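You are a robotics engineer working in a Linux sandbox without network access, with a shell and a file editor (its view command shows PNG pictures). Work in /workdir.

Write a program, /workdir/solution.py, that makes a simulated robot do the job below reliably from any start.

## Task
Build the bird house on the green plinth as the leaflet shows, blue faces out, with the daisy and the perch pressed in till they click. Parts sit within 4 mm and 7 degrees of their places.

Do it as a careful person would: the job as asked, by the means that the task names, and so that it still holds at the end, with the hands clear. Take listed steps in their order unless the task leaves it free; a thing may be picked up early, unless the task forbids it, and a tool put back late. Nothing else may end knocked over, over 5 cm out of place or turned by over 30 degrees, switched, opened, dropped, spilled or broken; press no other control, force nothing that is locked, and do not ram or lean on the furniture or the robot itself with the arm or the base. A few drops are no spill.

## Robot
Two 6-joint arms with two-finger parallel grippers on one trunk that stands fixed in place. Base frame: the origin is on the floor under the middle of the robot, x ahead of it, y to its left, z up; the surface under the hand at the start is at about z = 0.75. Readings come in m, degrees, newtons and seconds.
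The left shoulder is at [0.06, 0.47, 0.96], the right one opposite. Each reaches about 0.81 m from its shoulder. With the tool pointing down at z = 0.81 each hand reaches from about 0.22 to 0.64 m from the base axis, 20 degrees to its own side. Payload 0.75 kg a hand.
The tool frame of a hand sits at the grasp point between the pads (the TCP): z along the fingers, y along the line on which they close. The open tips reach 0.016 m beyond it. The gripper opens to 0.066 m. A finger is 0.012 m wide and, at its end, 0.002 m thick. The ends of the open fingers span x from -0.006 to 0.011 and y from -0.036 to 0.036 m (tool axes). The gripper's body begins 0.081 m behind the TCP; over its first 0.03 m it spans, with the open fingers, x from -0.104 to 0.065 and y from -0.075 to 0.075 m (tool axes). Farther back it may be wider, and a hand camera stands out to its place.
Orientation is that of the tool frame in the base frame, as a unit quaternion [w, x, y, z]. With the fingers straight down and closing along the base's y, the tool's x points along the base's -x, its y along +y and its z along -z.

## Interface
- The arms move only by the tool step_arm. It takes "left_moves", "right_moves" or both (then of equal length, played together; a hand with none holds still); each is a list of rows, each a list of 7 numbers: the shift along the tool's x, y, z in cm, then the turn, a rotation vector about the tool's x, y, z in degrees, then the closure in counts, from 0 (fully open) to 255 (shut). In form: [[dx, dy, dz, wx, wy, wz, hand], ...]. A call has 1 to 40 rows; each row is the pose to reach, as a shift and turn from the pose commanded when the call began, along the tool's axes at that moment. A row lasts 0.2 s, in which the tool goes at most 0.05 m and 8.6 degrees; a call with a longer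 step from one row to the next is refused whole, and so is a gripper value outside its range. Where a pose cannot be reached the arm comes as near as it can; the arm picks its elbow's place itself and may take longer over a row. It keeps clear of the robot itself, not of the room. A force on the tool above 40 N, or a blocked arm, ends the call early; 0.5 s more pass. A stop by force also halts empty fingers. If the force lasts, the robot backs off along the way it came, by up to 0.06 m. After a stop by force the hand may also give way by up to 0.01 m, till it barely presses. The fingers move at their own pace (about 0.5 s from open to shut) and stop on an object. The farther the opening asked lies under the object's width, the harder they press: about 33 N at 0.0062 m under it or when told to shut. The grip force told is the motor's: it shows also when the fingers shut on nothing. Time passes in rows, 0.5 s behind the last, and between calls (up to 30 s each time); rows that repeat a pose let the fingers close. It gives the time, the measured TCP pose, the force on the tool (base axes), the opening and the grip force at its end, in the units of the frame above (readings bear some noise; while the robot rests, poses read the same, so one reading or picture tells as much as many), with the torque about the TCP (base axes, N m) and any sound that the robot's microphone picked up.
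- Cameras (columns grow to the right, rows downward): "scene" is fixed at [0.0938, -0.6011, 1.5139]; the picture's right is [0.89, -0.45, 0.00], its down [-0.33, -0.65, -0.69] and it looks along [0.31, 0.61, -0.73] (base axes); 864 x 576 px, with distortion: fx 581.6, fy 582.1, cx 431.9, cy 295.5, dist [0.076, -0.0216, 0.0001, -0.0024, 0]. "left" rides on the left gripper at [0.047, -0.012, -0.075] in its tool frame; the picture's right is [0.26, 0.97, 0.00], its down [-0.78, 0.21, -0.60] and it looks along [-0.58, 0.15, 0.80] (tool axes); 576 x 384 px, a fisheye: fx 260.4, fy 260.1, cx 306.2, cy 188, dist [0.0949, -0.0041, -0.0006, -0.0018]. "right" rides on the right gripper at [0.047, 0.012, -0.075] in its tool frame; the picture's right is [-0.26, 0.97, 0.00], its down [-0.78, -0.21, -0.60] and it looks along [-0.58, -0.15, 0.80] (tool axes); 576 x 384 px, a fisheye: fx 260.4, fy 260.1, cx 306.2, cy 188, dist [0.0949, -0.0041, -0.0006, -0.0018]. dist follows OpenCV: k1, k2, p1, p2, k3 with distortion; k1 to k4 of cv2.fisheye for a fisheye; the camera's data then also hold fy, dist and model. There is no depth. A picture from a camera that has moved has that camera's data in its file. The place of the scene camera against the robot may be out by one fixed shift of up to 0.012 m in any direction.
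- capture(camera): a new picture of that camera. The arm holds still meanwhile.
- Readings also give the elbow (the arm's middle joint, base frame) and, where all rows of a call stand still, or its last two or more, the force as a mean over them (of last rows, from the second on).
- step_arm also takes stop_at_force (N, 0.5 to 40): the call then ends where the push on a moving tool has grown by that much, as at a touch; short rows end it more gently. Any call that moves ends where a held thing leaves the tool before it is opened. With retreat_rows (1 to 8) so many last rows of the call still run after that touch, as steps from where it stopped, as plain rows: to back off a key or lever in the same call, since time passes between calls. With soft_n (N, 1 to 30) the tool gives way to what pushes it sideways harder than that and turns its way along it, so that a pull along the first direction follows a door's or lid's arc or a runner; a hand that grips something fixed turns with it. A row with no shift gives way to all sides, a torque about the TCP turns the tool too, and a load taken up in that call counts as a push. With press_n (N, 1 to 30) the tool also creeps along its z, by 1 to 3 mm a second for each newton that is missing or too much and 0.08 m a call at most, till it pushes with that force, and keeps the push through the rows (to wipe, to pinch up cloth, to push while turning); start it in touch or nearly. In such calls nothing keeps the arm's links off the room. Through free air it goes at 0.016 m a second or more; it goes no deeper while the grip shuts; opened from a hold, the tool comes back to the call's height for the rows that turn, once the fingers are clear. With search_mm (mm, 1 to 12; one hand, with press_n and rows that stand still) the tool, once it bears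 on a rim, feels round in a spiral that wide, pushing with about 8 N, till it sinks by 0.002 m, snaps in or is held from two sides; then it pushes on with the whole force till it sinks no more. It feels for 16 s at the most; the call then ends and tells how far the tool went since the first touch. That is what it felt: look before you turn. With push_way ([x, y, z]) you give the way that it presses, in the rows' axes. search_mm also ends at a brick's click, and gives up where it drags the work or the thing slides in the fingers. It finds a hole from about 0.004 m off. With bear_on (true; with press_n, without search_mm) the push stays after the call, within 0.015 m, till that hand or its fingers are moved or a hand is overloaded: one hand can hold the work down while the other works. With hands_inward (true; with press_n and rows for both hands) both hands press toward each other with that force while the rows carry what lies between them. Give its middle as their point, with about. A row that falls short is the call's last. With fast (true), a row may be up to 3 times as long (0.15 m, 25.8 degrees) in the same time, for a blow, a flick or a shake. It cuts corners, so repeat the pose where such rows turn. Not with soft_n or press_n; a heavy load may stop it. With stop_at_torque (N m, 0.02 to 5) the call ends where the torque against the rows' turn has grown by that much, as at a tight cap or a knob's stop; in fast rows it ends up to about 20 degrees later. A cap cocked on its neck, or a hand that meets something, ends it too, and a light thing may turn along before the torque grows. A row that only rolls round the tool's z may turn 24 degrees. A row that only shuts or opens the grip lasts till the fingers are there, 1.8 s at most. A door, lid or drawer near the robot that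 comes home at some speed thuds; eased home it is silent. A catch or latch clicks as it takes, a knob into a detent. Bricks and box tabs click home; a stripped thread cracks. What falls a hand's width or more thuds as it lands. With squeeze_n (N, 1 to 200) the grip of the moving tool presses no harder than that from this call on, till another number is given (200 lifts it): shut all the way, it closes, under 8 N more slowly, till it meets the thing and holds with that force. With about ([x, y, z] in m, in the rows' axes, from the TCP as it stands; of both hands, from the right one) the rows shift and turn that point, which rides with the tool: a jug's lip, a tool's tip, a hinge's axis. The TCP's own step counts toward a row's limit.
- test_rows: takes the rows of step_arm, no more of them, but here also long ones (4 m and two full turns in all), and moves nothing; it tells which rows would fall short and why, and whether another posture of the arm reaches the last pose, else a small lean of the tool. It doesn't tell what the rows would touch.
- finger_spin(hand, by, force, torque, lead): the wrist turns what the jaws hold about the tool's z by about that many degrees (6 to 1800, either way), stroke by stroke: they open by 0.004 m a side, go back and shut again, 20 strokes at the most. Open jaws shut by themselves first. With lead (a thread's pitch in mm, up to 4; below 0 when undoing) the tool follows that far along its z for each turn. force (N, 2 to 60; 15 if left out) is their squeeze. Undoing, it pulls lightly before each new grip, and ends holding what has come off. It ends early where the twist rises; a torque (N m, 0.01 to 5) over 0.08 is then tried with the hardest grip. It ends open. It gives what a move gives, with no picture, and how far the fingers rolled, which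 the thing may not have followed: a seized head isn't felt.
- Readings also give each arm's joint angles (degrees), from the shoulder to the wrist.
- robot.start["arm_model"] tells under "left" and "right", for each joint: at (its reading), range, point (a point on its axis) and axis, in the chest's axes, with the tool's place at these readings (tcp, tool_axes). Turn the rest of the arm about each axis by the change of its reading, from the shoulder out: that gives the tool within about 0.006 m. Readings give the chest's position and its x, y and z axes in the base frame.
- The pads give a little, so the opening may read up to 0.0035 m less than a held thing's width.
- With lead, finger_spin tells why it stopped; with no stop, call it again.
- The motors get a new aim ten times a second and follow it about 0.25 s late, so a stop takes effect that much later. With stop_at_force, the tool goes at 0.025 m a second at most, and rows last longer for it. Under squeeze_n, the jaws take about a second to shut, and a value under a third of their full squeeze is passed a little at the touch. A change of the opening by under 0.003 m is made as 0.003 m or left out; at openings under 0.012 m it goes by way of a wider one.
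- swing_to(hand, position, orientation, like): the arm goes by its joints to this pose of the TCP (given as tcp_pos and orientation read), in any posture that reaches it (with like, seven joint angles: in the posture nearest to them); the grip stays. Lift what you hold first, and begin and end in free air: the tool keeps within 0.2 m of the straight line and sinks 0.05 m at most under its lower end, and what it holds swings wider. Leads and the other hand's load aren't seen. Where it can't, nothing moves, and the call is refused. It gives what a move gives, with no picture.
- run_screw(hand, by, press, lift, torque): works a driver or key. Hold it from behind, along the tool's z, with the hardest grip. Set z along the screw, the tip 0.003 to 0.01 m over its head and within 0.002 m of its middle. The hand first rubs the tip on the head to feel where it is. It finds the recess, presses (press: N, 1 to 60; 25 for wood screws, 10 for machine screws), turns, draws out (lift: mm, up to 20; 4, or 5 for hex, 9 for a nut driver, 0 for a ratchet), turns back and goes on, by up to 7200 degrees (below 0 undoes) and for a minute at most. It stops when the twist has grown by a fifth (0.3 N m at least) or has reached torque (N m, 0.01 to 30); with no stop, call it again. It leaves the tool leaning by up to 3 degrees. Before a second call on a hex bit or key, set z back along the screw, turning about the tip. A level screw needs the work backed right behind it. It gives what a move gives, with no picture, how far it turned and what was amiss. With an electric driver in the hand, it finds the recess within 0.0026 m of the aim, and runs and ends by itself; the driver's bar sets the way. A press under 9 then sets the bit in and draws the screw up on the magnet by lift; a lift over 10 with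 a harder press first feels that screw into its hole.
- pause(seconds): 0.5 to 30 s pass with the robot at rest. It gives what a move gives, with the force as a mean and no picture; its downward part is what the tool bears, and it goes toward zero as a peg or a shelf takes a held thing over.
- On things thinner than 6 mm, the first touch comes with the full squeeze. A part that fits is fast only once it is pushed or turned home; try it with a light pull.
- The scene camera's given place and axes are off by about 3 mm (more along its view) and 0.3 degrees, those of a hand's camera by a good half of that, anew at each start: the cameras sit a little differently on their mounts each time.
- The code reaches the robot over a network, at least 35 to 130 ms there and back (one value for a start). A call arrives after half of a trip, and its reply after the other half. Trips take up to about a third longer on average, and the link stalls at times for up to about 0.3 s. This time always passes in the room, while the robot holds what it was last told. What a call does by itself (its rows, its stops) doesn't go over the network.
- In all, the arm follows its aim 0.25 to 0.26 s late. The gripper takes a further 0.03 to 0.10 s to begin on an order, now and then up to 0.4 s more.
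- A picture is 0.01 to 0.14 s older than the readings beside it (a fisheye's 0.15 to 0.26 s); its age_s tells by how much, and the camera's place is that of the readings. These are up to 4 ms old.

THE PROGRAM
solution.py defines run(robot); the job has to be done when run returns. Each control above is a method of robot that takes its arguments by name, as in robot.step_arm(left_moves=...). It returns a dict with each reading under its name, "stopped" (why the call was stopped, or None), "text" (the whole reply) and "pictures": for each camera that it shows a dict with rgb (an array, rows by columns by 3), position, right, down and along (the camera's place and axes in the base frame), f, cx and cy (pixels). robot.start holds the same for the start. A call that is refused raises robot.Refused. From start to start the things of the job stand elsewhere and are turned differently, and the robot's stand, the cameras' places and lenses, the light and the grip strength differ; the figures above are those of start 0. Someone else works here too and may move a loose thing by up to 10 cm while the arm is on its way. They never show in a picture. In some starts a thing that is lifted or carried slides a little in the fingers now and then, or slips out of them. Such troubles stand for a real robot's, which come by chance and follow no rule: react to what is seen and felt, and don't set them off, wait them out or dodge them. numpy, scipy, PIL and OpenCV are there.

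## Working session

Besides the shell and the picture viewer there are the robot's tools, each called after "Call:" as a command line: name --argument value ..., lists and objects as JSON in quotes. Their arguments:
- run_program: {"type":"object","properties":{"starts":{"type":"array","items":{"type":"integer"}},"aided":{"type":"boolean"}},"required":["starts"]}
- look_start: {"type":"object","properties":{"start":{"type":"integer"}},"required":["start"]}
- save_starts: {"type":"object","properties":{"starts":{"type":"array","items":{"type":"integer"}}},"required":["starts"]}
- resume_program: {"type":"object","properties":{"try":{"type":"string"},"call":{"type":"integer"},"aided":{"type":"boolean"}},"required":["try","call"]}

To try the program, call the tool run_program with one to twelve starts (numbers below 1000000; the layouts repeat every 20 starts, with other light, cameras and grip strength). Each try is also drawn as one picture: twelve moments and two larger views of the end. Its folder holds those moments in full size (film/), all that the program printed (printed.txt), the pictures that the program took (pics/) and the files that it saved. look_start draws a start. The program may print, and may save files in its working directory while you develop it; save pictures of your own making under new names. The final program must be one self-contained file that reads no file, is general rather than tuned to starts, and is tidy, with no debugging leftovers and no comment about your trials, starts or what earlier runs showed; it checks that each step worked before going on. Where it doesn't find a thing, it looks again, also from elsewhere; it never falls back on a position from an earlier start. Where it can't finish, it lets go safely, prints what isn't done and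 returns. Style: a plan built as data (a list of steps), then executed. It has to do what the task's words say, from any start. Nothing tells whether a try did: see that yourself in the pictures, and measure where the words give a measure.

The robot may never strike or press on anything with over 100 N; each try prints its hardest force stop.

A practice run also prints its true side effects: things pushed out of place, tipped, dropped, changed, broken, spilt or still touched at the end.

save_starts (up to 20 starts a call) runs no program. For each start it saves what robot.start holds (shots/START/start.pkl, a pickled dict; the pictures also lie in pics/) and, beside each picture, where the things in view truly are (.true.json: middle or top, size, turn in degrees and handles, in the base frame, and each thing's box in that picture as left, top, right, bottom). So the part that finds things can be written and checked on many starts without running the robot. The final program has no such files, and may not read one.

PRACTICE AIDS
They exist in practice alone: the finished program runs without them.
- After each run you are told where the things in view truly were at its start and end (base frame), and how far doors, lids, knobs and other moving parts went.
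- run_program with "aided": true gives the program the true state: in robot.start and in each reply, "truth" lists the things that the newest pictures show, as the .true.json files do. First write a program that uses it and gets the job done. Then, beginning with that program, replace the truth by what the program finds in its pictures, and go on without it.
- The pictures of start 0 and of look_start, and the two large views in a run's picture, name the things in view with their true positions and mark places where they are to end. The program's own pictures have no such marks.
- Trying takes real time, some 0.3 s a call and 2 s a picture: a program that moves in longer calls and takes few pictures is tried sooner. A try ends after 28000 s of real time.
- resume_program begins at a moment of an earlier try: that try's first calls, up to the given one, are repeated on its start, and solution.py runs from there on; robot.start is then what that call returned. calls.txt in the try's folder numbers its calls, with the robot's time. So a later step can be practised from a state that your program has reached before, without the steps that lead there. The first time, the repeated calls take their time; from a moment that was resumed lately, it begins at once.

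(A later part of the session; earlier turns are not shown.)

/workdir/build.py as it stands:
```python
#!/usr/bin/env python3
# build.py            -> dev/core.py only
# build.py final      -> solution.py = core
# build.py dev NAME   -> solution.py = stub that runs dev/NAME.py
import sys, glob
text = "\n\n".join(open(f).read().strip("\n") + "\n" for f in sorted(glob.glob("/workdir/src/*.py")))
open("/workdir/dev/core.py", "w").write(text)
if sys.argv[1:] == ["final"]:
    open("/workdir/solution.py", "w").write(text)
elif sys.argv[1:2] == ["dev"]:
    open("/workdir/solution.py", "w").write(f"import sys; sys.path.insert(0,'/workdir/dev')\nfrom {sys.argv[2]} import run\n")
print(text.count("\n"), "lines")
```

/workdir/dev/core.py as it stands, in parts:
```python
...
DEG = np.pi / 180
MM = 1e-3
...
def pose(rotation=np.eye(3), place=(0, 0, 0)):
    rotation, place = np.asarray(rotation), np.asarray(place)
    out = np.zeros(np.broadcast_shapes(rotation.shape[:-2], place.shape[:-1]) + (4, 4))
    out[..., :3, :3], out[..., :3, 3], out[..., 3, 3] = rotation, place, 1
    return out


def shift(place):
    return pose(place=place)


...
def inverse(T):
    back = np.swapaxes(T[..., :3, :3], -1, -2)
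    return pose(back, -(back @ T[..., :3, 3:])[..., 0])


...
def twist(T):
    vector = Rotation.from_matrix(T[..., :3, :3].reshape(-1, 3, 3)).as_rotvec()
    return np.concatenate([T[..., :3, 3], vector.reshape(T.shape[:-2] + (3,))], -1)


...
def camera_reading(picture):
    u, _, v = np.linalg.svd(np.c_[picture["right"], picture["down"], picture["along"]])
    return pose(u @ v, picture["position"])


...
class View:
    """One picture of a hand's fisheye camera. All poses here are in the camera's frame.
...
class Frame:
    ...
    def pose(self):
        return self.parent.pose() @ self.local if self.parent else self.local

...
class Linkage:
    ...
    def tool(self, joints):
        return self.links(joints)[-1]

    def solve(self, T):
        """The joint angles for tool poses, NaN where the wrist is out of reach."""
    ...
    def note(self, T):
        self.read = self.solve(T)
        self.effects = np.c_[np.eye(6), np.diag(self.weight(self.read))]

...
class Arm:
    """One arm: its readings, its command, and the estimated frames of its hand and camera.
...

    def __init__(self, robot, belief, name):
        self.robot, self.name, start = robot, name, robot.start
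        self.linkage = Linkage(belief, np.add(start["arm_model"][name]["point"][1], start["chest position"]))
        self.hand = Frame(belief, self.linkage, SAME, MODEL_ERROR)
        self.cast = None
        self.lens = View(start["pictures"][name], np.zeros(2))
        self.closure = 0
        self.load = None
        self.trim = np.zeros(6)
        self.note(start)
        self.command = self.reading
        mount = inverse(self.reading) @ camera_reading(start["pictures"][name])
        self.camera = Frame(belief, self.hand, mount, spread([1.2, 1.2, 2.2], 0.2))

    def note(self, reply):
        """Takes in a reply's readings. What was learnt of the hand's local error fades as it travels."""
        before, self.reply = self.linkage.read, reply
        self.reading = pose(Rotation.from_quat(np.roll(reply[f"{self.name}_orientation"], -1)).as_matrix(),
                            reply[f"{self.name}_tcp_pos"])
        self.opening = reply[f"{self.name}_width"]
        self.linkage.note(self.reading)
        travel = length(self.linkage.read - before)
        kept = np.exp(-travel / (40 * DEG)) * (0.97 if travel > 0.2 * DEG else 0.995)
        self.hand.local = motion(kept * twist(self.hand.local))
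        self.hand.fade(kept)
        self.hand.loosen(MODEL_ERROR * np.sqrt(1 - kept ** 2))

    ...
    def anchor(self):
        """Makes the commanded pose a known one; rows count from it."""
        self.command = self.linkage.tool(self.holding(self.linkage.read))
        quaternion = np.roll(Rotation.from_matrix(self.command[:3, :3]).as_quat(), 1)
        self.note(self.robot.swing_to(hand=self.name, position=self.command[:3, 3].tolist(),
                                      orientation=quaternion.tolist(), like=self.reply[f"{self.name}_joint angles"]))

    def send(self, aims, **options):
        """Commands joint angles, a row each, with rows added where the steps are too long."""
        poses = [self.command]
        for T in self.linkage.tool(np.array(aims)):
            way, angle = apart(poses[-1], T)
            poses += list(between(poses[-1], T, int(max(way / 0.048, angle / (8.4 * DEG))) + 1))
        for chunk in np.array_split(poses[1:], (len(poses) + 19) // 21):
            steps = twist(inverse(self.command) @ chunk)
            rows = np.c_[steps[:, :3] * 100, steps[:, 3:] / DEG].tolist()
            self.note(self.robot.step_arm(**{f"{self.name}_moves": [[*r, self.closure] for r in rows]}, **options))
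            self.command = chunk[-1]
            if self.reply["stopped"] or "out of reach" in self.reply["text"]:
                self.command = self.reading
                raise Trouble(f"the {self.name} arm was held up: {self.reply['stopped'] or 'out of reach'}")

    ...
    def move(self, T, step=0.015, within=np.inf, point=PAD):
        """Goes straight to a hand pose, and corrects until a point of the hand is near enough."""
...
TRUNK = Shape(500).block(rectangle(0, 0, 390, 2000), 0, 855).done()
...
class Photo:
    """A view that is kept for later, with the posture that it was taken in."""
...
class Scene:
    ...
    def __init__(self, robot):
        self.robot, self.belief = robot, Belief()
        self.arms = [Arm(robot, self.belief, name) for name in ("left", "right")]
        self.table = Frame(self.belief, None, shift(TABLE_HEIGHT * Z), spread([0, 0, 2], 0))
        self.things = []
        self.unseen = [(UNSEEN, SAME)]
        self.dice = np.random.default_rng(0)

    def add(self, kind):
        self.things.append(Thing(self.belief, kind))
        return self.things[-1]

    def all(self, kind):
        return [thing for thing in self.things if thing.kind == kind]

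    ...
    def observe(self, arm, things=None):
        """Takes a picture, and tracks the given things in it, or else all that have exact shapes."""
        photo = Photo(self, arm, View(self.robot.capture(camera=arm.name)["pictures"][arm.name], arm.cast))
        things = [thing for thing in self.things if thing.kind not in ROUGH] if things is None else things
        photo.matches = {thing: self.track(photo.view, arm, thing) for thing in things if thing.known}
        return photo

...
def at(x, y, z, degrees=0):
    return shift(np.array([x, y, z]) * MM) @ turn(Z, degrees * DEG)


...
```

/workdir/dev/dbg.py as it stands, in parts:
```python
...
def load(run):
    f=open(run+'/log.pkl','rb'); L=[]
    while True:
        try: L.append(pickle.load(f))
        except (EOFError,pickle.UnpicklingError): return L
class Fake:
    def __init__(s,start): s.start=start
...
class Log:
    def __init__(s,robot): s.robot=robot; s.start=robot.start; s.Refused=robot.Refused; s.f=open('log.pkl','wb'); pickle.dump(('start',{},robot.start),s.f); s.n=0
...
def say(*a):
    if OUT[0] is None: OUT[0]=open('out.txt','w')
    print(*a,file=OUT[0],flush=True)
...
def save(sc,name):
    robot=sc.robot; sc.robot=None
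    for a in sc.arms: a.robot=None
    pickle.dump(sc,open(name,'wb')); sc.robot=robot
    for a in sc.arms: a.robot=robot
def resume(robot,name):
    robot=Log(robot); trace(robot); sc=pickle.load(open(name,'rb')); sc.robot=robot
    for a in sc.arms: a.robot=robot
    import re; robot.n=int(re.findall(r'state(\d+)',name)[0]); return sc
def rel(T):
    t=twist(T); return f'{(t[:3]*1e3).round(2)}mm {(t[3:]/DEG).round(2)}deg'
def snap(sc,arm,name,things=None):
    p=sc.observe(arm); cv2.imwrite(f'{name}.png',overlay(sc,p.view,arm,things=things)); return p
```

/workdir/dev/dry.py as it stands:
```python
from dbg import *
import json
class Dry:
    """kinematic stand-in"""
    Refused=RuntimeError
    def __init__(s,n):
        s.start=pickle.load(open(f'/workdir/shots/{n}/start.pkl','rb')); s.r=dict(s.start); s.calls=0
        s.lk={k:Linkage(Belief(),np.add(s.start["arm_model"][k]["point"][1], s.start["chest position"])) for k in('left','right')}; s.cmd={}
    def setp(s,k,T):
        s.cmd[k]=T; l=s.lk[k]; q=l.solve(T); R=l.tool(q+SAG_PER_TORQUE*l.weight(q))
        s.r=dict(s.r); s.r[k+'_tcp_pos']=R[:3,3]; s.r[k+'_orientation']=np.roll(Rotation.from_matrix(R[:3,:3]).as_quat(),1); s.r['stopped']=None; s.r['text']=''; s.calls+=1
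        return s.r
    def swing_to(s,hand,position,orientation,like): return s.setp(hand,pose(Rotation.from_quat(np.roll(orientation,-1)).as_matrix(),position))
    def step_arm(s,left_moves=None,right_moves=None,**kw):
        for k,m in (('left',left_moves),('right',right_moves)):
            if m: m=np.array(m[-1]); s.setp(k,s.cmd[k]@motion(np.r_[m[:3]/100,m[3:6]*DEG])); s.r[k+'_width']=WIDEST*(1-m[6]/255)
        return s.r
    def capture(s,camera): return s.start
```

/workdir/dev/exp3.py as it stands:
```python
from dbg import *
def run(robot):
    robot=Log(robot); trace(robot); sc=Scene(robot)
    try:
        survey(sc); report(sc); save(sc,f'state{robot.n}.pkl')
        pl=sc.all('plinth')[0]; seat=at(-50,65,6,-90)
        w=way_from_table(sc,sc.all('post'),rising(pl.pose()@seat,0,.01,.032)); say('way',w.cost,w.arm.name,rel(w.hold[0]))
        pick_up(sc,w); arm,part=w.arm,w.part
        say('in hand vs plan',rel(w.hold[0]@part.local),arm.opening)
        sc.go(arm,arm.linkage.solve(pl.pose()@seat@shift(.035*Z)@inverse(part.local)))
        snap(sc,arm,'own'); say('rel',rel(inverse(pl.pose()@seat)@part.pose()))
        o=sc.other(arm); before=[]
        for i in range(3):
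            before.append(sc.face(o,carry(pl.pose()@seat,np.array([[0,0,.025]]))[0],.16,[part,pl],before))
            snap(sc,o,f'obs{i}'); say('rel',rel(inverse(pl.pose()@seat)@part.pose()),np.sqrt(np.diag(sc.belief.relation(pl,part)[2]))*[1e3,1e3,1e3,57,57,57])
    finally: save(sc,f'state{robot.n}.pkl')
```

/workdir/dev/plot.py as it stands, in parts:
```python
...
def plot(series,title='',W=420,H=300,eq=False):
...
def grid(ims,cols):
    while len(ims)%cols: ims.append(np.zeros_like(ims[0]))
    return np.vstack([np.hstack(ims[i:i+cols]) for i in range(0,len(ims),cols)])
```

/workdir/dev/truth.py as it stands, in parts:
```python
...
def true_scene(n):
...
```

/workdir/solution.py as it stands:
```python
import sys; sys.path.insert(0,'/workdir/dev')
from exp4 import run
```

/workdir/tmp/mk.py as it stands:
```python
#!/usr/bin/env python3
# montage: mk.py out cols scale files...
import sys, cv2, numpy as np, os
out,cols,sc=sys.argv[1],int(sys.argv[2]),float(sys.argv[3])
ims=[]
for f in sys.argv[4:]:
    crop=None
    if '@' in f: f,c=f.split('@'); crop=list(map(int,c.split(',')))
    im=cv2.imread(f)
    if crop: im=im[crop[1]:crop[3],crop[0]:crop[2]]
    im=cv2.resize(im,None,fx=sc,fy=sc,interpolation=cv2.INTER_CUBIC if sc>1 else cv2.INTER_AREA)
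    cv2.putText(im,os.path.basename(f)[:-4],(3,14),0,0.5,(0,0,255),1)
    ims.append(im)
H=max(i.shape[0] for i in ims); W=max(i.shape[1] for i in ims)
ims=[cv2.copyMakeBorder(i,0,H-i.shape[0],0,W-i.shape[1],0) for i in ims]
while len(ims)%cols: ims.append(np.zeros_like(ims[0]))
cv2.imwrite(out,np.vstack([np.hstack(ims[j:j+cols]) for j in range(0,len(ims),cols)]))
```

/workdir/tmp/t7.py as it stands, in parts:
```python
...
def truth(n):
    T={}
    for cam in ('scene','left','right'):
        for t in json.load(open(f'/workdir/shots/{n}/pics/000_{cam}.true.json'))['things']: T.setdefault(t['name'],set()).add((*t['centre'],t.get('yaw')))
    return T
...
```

View /workdir/tmp/a.png

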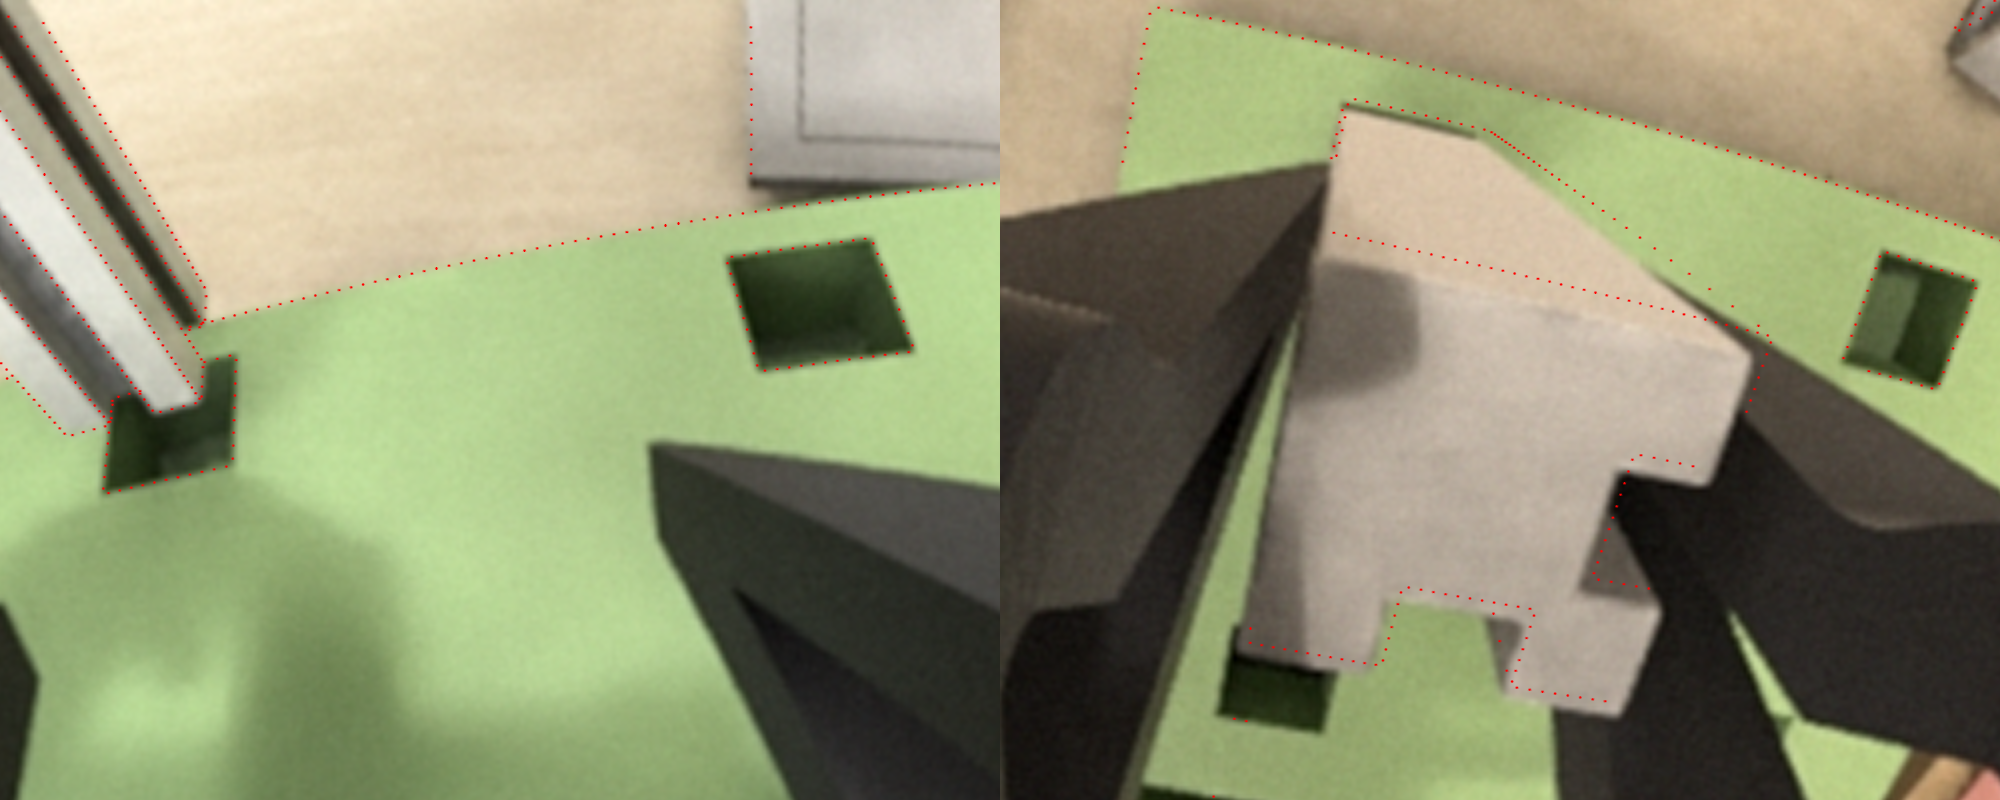

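```bash
cd /workdir; cat > tmp/q5.py <<'EOF'
import sys,re; sys.path.insert(0,'dev')
from dbg import *
L=load('runs/017_start0'); sc=pickle.load(open('runs/017_start0/state76.pkl','rb')); l,r=sc.arms
def rd(r,n): return pose(Rotation.from_quat(np.roll(r[n+'_orientation'],-1)).as_matrix(),r[n+'_tcp_pos'])
mount={n:inverse(rd(L[0][2],n))@camera_reading(L[0][2]['pictures'][n]) for n in ('left','right')}
last=L[0][2]
for i,(n,kw,rep) in enumerate(L):
    if i<58: 
        if 'left_tcp_pos' in rep: last=rep
        continue
    if 'left_tcp_pos' in rep:
        print(i,n,list(kw)[:1],rep['clock'],'left moved',rel(inverse(rd(last,'left'))@rd(rep,'left')) if 'right_moves' in kw else ''); last=rep
    else:
        c=kw['camera']; p=rep['pictures'][c]; print(i,c,rel(inverse(rd(last,c))@camera_reading(p)@inverse(mount[c])),{k:v for k,v in p.items() if k in('age_s',)},[k for k in rep if k not in('pictures','truth')],rep['text'][:80])
print(L[71][2]['left_tcp_pos'],L[71][2]['left_orientation'],L[72][2]['pictures']['left']['position'],L[72][2]['pictures']['left']['along'])
EOF
python3 tmp/q5.py | cut -c1-220
```

```text
58 step_arm ['left_moves'] 159.9 left moved 
59 step_arm ['left_moves'] 163.5 left moved 
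60 left [0.08 0.11 0.37]mm [-0.05  0.02  0.02]deg {'age_s': 0.195} ['stopped', 'text', 'taken'] taken
61 step_arm ['left_moves'] 167.0 left moved 
62 step_arm ['left_moves'] 171.3 left moved 
63 left [ 0.08 -0.07  0.15]mm [-0.1   0.09 -0.07]deg {'age_s': 0.213} ['stopped', 'text', 'taken'] taken
64 step_arm ['left_moves'] 173.6 left moved 
65 left [ 0.28  0.17 -0.02]mm [-0.07  0.13 -0.01]deg {'age_s': 0.202} ['stopped', 'text', 'taken'] taken
66 step_arm ['left_moves'] 175.7 left moved 
67 step_arm ['left_moves'] 177.1 left moved 
68 step_arm ['left_moves'] 178.7 left moved 
69 step_arm ['left_moves'] 180.7 left moved 
70 left [ 0.21  0.28 -0.02]mm [-0.1   0.12 -0.01]deg {'age_s': 0.202} ['stopped', 'text', 'taken'] taken
71 step_arm ['left_moves'] 184.9 left moved 
72 left [ 0.56 -0.11  0.18]mm [0.03 0.14 0.01]deg {'age_s': 0.191} ['stopped', 'text', 'taken'] taken
73 step_arm ['right_moves'] 193.6 left moved [ 0.89  0.98 -0.83]mm [-0.11 -0.01 -0.01]deg
74 step_arm ['right_moves'] 197.4 left moved [ 0.11  0.12 -0.18]mm [ 0.01 -0.   -0.11]deg
75 right [-0.73  0.31 -0.58]mm [ 0.01  0.09 -0.  ]deg {'age_s': 0.198} ['stopped', 'text', 'taken'] taken
76 step_arm ['right_moves'] 203.3 left moved [ 0.11  0.12 -0.18]mm [-0.11 -0.01 -0.01]deg
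[0.4784, 0.1157, 0.8656] [-0.012, 0.988, 0.114, 0.104] [0.51 0.13 0.95] [-0.35 -0.24 -0.91]
```

```bash
cd /workdir; python3 - <<'EOF'
import sys; sys.path.insert(0,'tmp'); from ed import sub
sub('60','''    def __init__(self, robot, belief, name):
        self.robot, self.name, start = robot, name, robot.start
''','''    def __init__(self, scene, name):
        self.scene, self.name, belief, start = scene, name, scene.belief, scene.robot.start
''')
sub('60','''        self.note(self.robot.swing_to(hand=self.name, position=self.command[:3, 3].tolist(),
                                      orientation=quaternion.tolist(), like=self.reply[f"{self.name}_joint angles"]))
''','''        self.scene.call("swing_to", hand=self.name, position=self.command[:3, 3].tolist(),
                        orientation=quaternion.tolist(), like=self.reply[f"{self.name}_joint angles"])
''')
sub('60','''            self.note(self.robot.step_arm(**{f"{self.name}_moves": [[*r, self.closure] for r in rows]}, **options))
''','''            self.scene.call("step_arm", **{f"{self.name}_moves": [[*row, self.closure] for row in rows]}, **options)
''')
sub('60','(0.97 if travel > 0.2 * DEG else 0.995)','(0.97 if travel > 0.3 * DEG else 0.998)')
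sub('70','[Arm(robot, self.belief, name) for','[Arm(self, name) for')
sub('70','''    def add(self, kind):''','''    def call(self, control, **arguments):
        reply = getattr(self.robot, control)(**arguments)
        for arm in self.arms:
            arm.note(reply)

    def add(self, kind):''')
sub('70','''        photo = Photo(self, arm, View(self.robot''','''        self.call("pause", seconds=1)
        photo = Photo(self, arm, View(self.robot''')
s=open('dev/dbg.py').read()
s=s.replace('''    for a in sc.arms: a.robot=None
    pickle.dump(sc,open(name,'wb')); sc.robot=robot
    for a in sc.arms: a.robot=robot''','''    pickle.dump(sc,open(name,'wb')); sc.robot=robot''').replace("    for a in sc.arms: a.robot=robot\n","")
open('dev/dbg.py','w').write(s)
s=open('dev/dry.py').read()+"    def pause(s,seconds): return s.r\n"; open('dev/dry.py','w').write(s)
s=open('dev/exp3.py').read()
s=s.replace("snap(sc,arm,'own');","save(sc,f'state{robot.n}.pkl'); snap(sc,arm,'own');")
open('dev/exp3.py','w').write(s)
EOF
./build.py dev exp3
```

```text
1589 lines
```

Call:
run_program --starts '[0]' --aided true

```text
start 0: the program ran to its end; ended at 252 s after 111 calls; force stops 0; side effects: house post2 is still touched; picture: runs/020_start0/film.png
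truly, at the start (base frame, m): bird house plinth middle [0.429, 0.044, 0.763], turned -77.0 degrees; grooved post middle [0.388, 0.292, 0.82], turned -84.0 degrees; grooved post middle [0.467, 0.3, 0.82], turned 6.0 degrees; grooved post middle [0.394, 0.227, 0.82], turned -84.0 degrees; grooved post middle [0.474, 0.236, 0.82], turned -174.0 degrees; side wall middle [0.343, 0.408, 0.81], turned -84.0 degrees; side wall middle [0.391, 0.413, 0.81], turned -84.0 degrees; drilled gable middle [0.442, 0.418, 0.841], turned -84.0 degrees; plain gable middle [0.487, 0.423, 0.841], turned -84.0 degrees; picket fence middle [0.438, -0.333, 0.792], turned -90.0 degrees; picket fence middle [0.491, -0.333, 0.792], turned -90.0 degrees; pitched roof middle [0.452, -0.173, 0.809], turned -90.0 degrees; daisy ring middle [0.364, -0.285, 0.767], turned -90.0 degrees; perch peg middle [0.351, -0.373, 0.767], turned 79.0 degrees; parts board middle [0.432, -0.233, 0.761], turned -90.0 degrees; leaflet middle [0.65, -0.19, 0.883], turned -90.0 degrees
truly, at the end (base frame, m): bird house plinth middle [0.429, 0.044, 0.763], turned -77.0 degrees; grooved post middle [0.388, 0.292, 0.82], turned -84.0 degrees; grooved post middle [0.467, 0.3, 0.82], turned 6.0 degrees; grooved post middle [0.483, 0.108, 0.849], turned -166.0 degrees; grooved post middle [0.474, 0.236, 0.82], turned -174.0 degrees; side wall middle [0.343, 0.408, 0.81], turned -84.0 degrees; side wall middle [0.391, 0.413, 0.81], turned -84.0 degrees; drilled gable middle [0.442, 0.418, 0.841], turned -84.0 degrees; plain gable middle [0.487, 0.423, 0.841], turned -84.0 degrees; picket fence middle [0.438, -0.333, 0.792], turned -90.0 degrees; picket fence middle [0.491, -0.333, 0.792], turned -90.0 degrees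; pitched roof middle [0.452, -0.173, 0.809], turned -90.0 degrees; daisy ring middle [0.364, -0.285, 0.767], turned -90.0 degrees; perch peg middle [0.351, -0.373, 0.767], turned 79.0 degrees; leaflet middle [0.65, -0.19, 0.883], turned -90.0 degrees; parts board middle [0.423, 0.336, 0.765], turned -84.0 degrees
truly, parts that move: thirty second key slides from 0 (shut) to 2 (open) mm: -0 at the start, -0 to -0 on the way, -0 at the end; sixty second key slides from 0 (shut) to 2 (open) mm: -0 at the start, -0 to -0 on the way, -0 at the end
```

```bash
cd /workdir; tail -15 runs/020_start0/out.txt | cut -c1-230; ls runs/020_start0; tmp/mk.py tmp/a.png 2 0.7 runs/020_start0/own.png runs/020_start0/obs?.png
```

```text
  daisy          [ 361.4 -290.2  772. ] yaw 44.5 z-axis [-0.01 -0.02  1.  ]
  perch          [ 348.4 -377.   766.5] yaw -98.6 z-axis [-0.99  0.15  0.03]
way 0.8042655681275372 left [ 4.45  0.   80.02]mm [  -0. -165.   -0.]deg
[89] l pic plinth:146/1.00 roof:65/0.92 leftbo:129/0.86 post:19/0.90 post:112/0.96 post:69/0.92 post:114/0.98 rightb:41/0.86
[92] l pic plinth:159/1.00 roof:46/0.83 leftbo:110/0.89 post:32/0.91 post:103/0.92 post:84/0.91 post:74/0.93 rightb:31/0.93
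[98] l pic plinth:56/0.91 roof:20/0.74 leftbo:120/0.91 post:40/0.98 post:118/0.92 post:122/0.93 post:80/0.99 rightb:29/0.89
in hand vs plan [ 0.33 -0.76  0.81]mm [-0.63 -0.18  0.27]deg 0.0211
[101] l pic plinth:146/0.99 roof:21/1.00 leftbo:124/0.97 post:41/0.92 post:121/0.83 post:69/0.95 rightb:33/0.77
rel [-2.83  1.24 36.36]mm [0.29 0.1  0.18]deg
[104] r pic plinth:154/0.98 leftbo:132/0.91 post:74/0.88 post:43/0.90 post:179/0.99 post:119/0.91 wall:21/0.98 drille:120/0.82 plaing:34/0.66 rightb:21/0.88
rel [-2.64  0.68 36.18]mm [0.3  0.11 0.09]deg [0.14 0.14 0.15 0.1  0.1  0.22]
[107] r pic plinth:199/0.99 leftbo:151/0.91 post:111/0.75 post:143/0.80 wall:21/0.73 wall:21/0.81
rel [-2.39  0.56 36.04]mm [0.3 0.1 0.1]deg [0.12 0.16 0.15 0.1  0.09 0.21]
[111] r pic plinth:307/0.99 leftbo:128/0.90 post:102/0.85 rightb:34/0.85
rel [-2.11  0.64 35.97]mm [0.31 0.11 0.1 ]deg [0.12 0.19 0.19 0.1  0.09 0.21]
calls.txt
film
film.png
log.pkl
obs0.png
obs1.png
obs2.png
out.txt
own.png
pics
printed.txt
solution.py
state111.pkl
state85.pkl
state99.pkl
```

View /workdir/tmp/a.png

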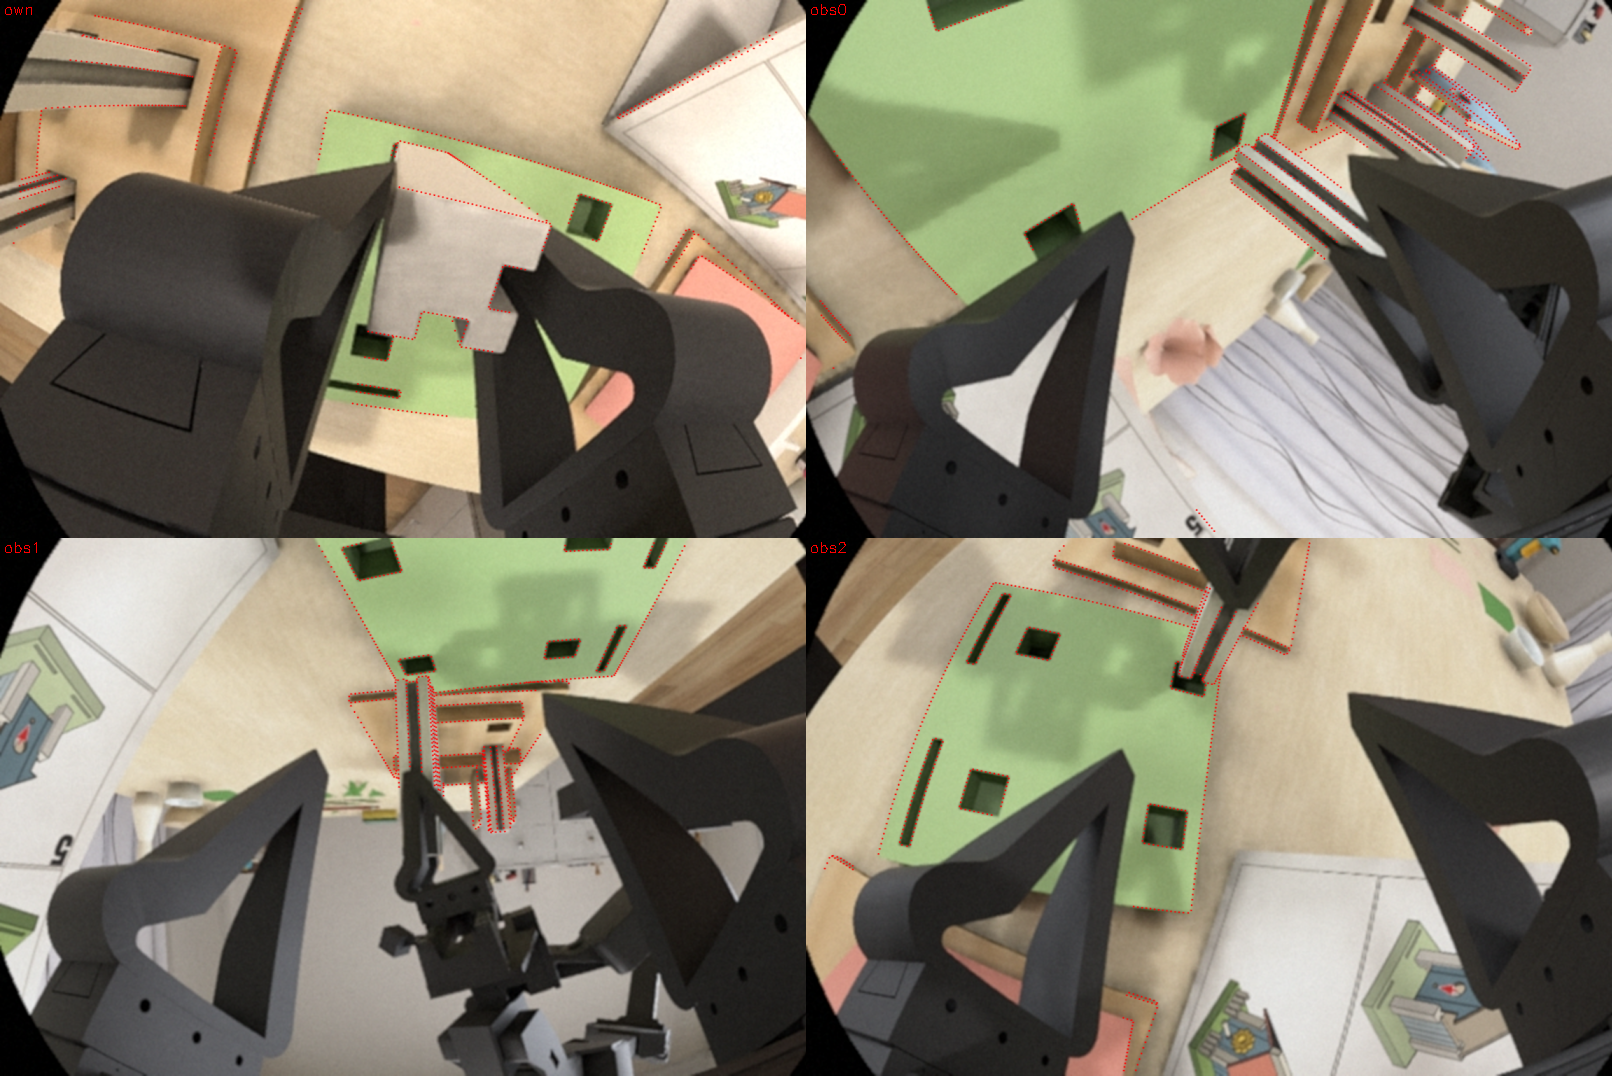

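```bash
cd /workdir; cat > dev/exp5.py <<'EOF'
from dbg import *
def run(robot):
    sc=resume(robot,'/workdir/runs/020_start0/state111.pkl'); robot=sc.robot
    arm,o=sc.arms; part=arm.load; pl=sc.all('plinth')[0]; seat=at(-50,65,6,-90)
    def now(): return rel(inverse(pl.pose()@seat)@part.pose())
    def goal(x,y,z): return pl.pose()@seat@at(x,y,z)@inverse(part.local)
    for x,y in [(0,0)]*6+[(.7,0),(-.7,0),(0,.7),(0,-.7)]*2:
        arm.move(goal(x,y,22.5),.005,within=.5*MM,point=part.local[:3,3]); a=now()
        arm.move(goal(x,y,16),.002); say(robot.n,(x,y),a,'->',now(),arm.reply['left_ft_force'])
        arm.move(shift(.006*Z)@arm.hand.pose(),.003)
    snap(sc,o,'end'); say(now())
EOF
./build.py dev exp5
```

```text
1589 lines
```

Call:
resume_program --try "020_start0" --call 111 --aided true

```text
start 0: the program ran to its end; ended at 401 s after 97 calls; force stops 0; side effects: house post2 is still touched; picture: runs/021_start0/film.png
truly, at the start (base frame, m): bird house plinth middle [0.429, 0.044, 0.763], turned -77.0 degrees; grooved post middle [0.388, 0.292, 0.82], turned -84.0 degrees; grooved post middle [0.467, 0.3, 0.82], turned 6.0 degrees; grooved post middle [0.394, 0.227, 0.82], turned -84.0 degrees; grooved post middle [0.474, 0.236, 0.82], turned -174.0 degrees; side wall middle [0.343, 0.408, 0.81], turned -84.0 degrees; side wall middle [0.391, 0.413, 0.81], turned -84.0 degrees; drilled gable middle [0.442, 0.418, 0.841], turned -84.0 degrees; plain gable middle [0.487, 0.423, 0.841], turned -84.0 degrees; picket fence middle [0.438, -0.333, 0.792], turned -90.0 degrees; picket fence middle [0.491, -0.333, 0.792], turned -90.0 degrees; pitched roof middle [0.452, -0.173, 0.809], turned -90.0 degrees; daisy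 ring middle [0.364, -0.285, 0.767], turned -90.0 degrees; perch peg middle [0.351, -0.373, 0.767], turned 79.0 degrees; parts board middle [0.432, -0.233, 0.761], turned -90.0 degrees; leaflet middle [0.65, -0.19, 0.883], turned -90.0 degrees
truly, at the end (base frame, m): bird house plinth middle [0.429, 0.044, 0.763], turned -77.0 degrees; grooved post middle [0.388, 0.292, 0.82], turned -84.0 degrees; grooved post middle [0.467, 0.3, 0.82], turned 6.0 degrees; grooved post middle [0.482, 0.107, 0.834], turned -167.0 degrees; grooved post middle [0.474, 0.236, 0.82], turned -174.0 degrees; side wall middle [0.343, 0.408, 0.81], turned -84.0 degrees; side wall middle [0.391, 0.413, 0.81], turned -84.0 degrees; drilled gable middle [0.442, 0.418, 0.841], turned -84.0 degrees; plain gable middle [0.487, 0.423, 0.841], turned -84.0 degrees; picket fence middle [0.438, -0.333, 0.792], turned -90.0 degrees; picket fence middle [0.491, -0.333, 0.792], turned -90.0 degrees; pitched roof middle [0.452, -0.173, 0.809], turned -90.0 degrees; daisy ring middle [0.364, -0.285, 0.767], turned -90.0 degrees; perch peg middle [0.351, -0.373, 0.767], turned 79.0 degrees; leaflet middle [0.65, -0.19, 0.883], turned -90.0 degrees; parts board middle [0.423, 0.336, 0.765], turned -84.0 degrees
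truly, parts that move: thirty second key slides from 0 (shut) to 2 (open) mm: -0 at the start, -0 to -0 on the way, -0 at the end; sixty second key slides from 0 (shut) to 2 (open) mm: -0 at the start, -0 to -0 on the way, -0 at the end
```

```bash
cd /workdir; cat runs/021*/out.txt | cut -c1-230
```

```text
115 (0, 0) [ 0.06 -0.4  22.7 ]mm [-0.16  0.03 -0.28]deg -> [-0.18 -0.17 15.58]mm [ 0.12  0.08 -0.26]deg [3.8, -3.5, -0.6]
122 (0, 0) [ 1.07 -0.3  23.23]mm [-0.07 -0.29  0.44]deg -> [-0.34  0.57 21.26]mm [ 0.16 -0.1   0.16]deg [-0.7, 0.3, 0.3]
129 (0, 0) [-0.37  0.9  24.11]mm [ 0.14  0.02 -0.17]deg -> [-0.83  2.94 19.86]mm [ 0.69  0.28 -0.06]deg [5.2, -5.2, 1.9]
136 (0, 0) [-0.52  0.59 23.42]mm [ 0.06  0.05 -0.03]deg -> [-2.24  1.98 20.04]mm [ 0.24  0.58 -0.32]deg [-0.6, 0.3, 2.8]
143 (0, 0) [ 0.58 -1.41 22.06]mm [-0.16 -0.16  0.1 ]deg -> [ 0.57 -1.56 19.11]mm [-0.22  0.08  0.09]deg [-1.1, 2.0, -0.6]
149 (0, 0) [ 0.09  0.17 22.88]mm [ 0.16 -0.09 -0.17]deg -> [-1.14  1.46 20.15]mm [ 0.2   0.24 -0.32]deg [-3.3, 3.7, 1.3]
156 (0.7, 0) [ 0.78 -1.61 21.67]mm [-0.26 -0.14  0.12]deg -> [ 0.81  0.66 21.68]mm [0.07 0.28 0.18]deg [2.7, -3.0, 0.5]
163 (-0.7, 0) [-0.08  1.18 21.14]mm [ 0.26 -0.21 -0.19]deg -> [-0.42  0.8  19.99]mm [ 0.17  0.38 -0.07]deg [-2.2, 1.7, 3.4]
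170 (0, 0.7) [ 0.15  1.09 22.48]mm [ 0.19 -0.08 -0.06]deg -> [-1.31  2.21 20.13]mm [ 0.24  0.15 -0.06]deg [1.8, -2.9, 1.4]
177 (0, -0.7) [-0.23 -1.53 21.35]mm [ 0.08 -0.19  0.06]deg -> [-0.6  -0.99 19.69]mm [ 0.31 -0.   -0.23]deg [-1.6, 0.4, -0.8]
184 (0.7, 0) [ 0.27  0.07 22.56]mm [ 0.07 -0.18 -0.03]deg -> [-1.26  1.94 20.19]mm [ 0.28  0.37 -0.08]deg [1.9, -1.6, 1.3]
191 (-0.7, 0) [-1.03  0.69 23.16]mm [ 0.17 -0.19 -0.04]deg -> [-0.82  1.18 20.08]mm [ 0.09 -0.07 -0.04]deg [-0.8, -0.1, 3.4]
198 (0, 0.7) [-1.07  0.98 22.62]mm [0.24 0.04 0.07]deg -> [-0.98  1.7  20.05]mm [0.52 0.22 0.11]deg [-4.5, 4.1, -1.8]
205 (0, -0.7) [-0.09 -0.07 22.82]mm [0.17 0.05 0.3 ]deg -> [-1.49  0.8  20.12]mm [0.32 0.47 0.02]deg [3.2, -5.2, 8.1]
[208] r pic plinth:299/0.98 leftbo:110/0.89 post:89/0.87 rightb:34/0.82
[-0.92  0.92 20.09]mm [0.24 0.48 0.08]deg
```

```bash
cd /workdir; cat > dev/exp6.py <<'EOF'
from dbg import *
def raw(arm,aims):
    Ts=arm.linkage.tool(np.array(aims)); st=twist(inverse(arm.command)@Ts)
    arm.scene.call('step_arm',**{arm.name+'_moves':[[*r,arm.closure] for r in np.c_[st[:,:3]*100,st[:,3:]/DEG].tolist()]}); arm.command=Ts[-1]
def run(robot):
    sc=resume(robot,'/workdir/runs/020_start0/state111.pkl'); robot=sc.robot
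    arm,o=sc.arms; out={}
    arm.move(shift(.04*Z)@arm.hand.pose()); sc.call('pause',seconds=30)
    q0=arm.linkage.solve(arm.command); E=np.eye(6)
    for name,kick in (('none',0*E[0]),('roll',E[5]*1.6),('shoulder',E[1]*.5)):
        for j in (0,3,4):
            R=[]
            for d in np.r_[np.arange(0,1.3,.1),np.arange(1.2,-.05,-.1)]*(.5 if j==0 else 1):
                q=q0+E[j]*d*DEG; raw(arm,[q+kick*DEG,q]); R.append(np.r_[d,(arm.linkage.read-q0)/DEG,arm.reply['left_ft_force'],arm.reply['left_ft_torque']])
            out[name,j]=np.array(R)
    pickle.dump(out,open('sweep.pkl','wb'))
EOF
./build.py dev exp6; cat dev/plot.py
```

```text
1589 lines
import cv2, numpy as np
def plot(series,title='',W=420,H=300,eq=False):
    im=np.full((H,W,3),255,np.uint8); xs=np.concatenate([s[0] for s in series]); ys=np.concatenate([s[1] for s in series])
    x0,x1,y0,y1=xs.min(),xs.max(),ys.min(),ys.max(); f=lambda x,y:(int(40+(x-x0)/(x1-x0+1e-9)*(W-50)),int(H-20-(y-y0)/(y1-y0+1e-9)*(H-40)))
    for lo,hi,ax in ((x0,x1,0),(y0,y1,1)):
        st=10**np.floor(np.log10((hi-lo+1e-9)/2)); st*=1 if (hi-lo)/st<8 else 2
        for t in np.arange(np.ceil(lo/st),hi/st+1e-9)*st:
            a,b=(f(t,y0),f(t,y1)) if ax==0 else (f(x0,t),f(x1,t)); cv2.line(im,a,b,(220,220,220)); cv2.putText(im,f'{t:.3g}',(a[0]-10,H-5) if ax==0 else (2,a[1]+4),0,0.35,(0,0,0))
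    for s,c in zip(series,[(255,0,0),(0,0,255),(0,150,0),(0,150,255),(150,0,150),(0,0,0)]*5):
        P=[f(x,y) for x,y in zip(s[0],s[1])]; cv2.polylines(im,[np.array(P)],False,c,1,cv2.LINE_AA)
        for p in P: cv2.circle(im,p,2,c,-1)
    cv2.putText(im,title,(45,14),0,0.45,(0,0,0)); return im
def grid(ims,cols):
    while len(ims)%cols: ims.append(np.zeros_like(ims[0]))
    return np.vstack([np.hstack(ims[i:i+cols]) for i in range(0,len(ims),cols)])
```

Call:
resume_program --try "020_start0" --call 111 --aided true

```text
start 0: the program ran to its end; ended at 519 s after 236 calls; force stops 0; side effects: house post2 is still touched; picture: runs/022_start0/film.png
truly, at the start (base frame, m): bird house plinth middle [0.429, 0.044, 0.763], turned -77.0 degrees; grooved post middle [0.388, 0.292, 0.82], turned -84.0 degrees; grooved post middle [0.467, 0.3, 0.82], turned 6.0 degrees; grooved post middle [0.394, 0.227, 0.82], turned -84.0 degrees; grooved post middle [0.474, 0.236, 0.82], turned -174.0 degrees; side wall middle [0.343, 0.408, 0.81], turned -84.0 degrees; side wall middle [0.391, 0.413, 0.81], turned -84.0 degrees; drilled gable middle [0.442, 0.418, 0.841], turned -84.0 degrees; plain gable middle [0.487, 0.423, 0.841], turned -84.0 degrees; picket fence middle [0.438, -0.333, 0.792], turned -90.0 degrees; picket fence middle [0.491, -0.333, 0.792], turned -90.0 degrees; pitched roof middle [0.452, -0.173, 0.809], turned -90.0 degrees; daisy ring middle [0.364, -0.285, 0.767], turned -90.0 degrees; perch peg middle [0.351, -0.373, 0.767], turned 79.0 degrees; parts board middle [0.432, -0.233, 0.761], turned -90.0 degrees; leaflet middle [0.65, -0.19, 0.883], turned -90.0 degrees
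truly, at the end (base frame, m): bird house plinth middle [0.429, 0.044, 0.763], turned -77.0 degrees; grooved post middle [0.388, 0.292, 0.82], turned -84.0 degrees; grooved post middle [0.467, 0.3, 0.82], turned 6.0 degrees; grooved post middle [0.483, 0.108, 0.888], turned -167.0 degrees; grooved post middle [0.474, 0.236, 0.82], turned -174.0 degrees; side wall middle [0.343, 0.408, 0.81], turned -84.0 degrees; side wall middle [0.391, 0.413, 0.81], turned -84.0 degrees; drilled gable middle [0.442, 0.418, 0.841], turned -84.0 degrees; plain gable middle [0.487, 0.423, 0.841], turned -84.0 degrees; picket fence middle [0.438, -0.333, 0.792], turned -90.0 degrees; picket fence middle [0.491, -0.333, 0.792], turned -90.0 degrees; pitched roof middle [0.452, -0.173, 0.809], turned -90.0 degrees; daisy ring middle [0.364, -0.285, 0.767], turned -90.0 degrees; perch peg middle [0.351, -0.373, 0.767], turned 79.0 degrees; leaflet middle [0.65, -0.19, 0.883], turned -90.0 degrees; parts board middle [0.423, 0.336, 0.765], turned -84.0 degrees
```

```bash
cd /workdir; cat > tmp/q6.py <<'EOF'
import sys,pickle; sys.path.insert(0,'dev')
from plot import *
O=pickle.load(open(sys.argv[1],'rb'))
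cv2.imwrite('tmp/a.png',grid([plot([(R[:,0],R[:,1+i]-R[0,1+i]) for i in range(6)],f'{k} b0 r1 g2 o3 p4 k5') for k,R in O.items()],3))
EOF
python3 tmp/q6.py runs/022_start0/sweep.pkl
```

```text
(no output)
```

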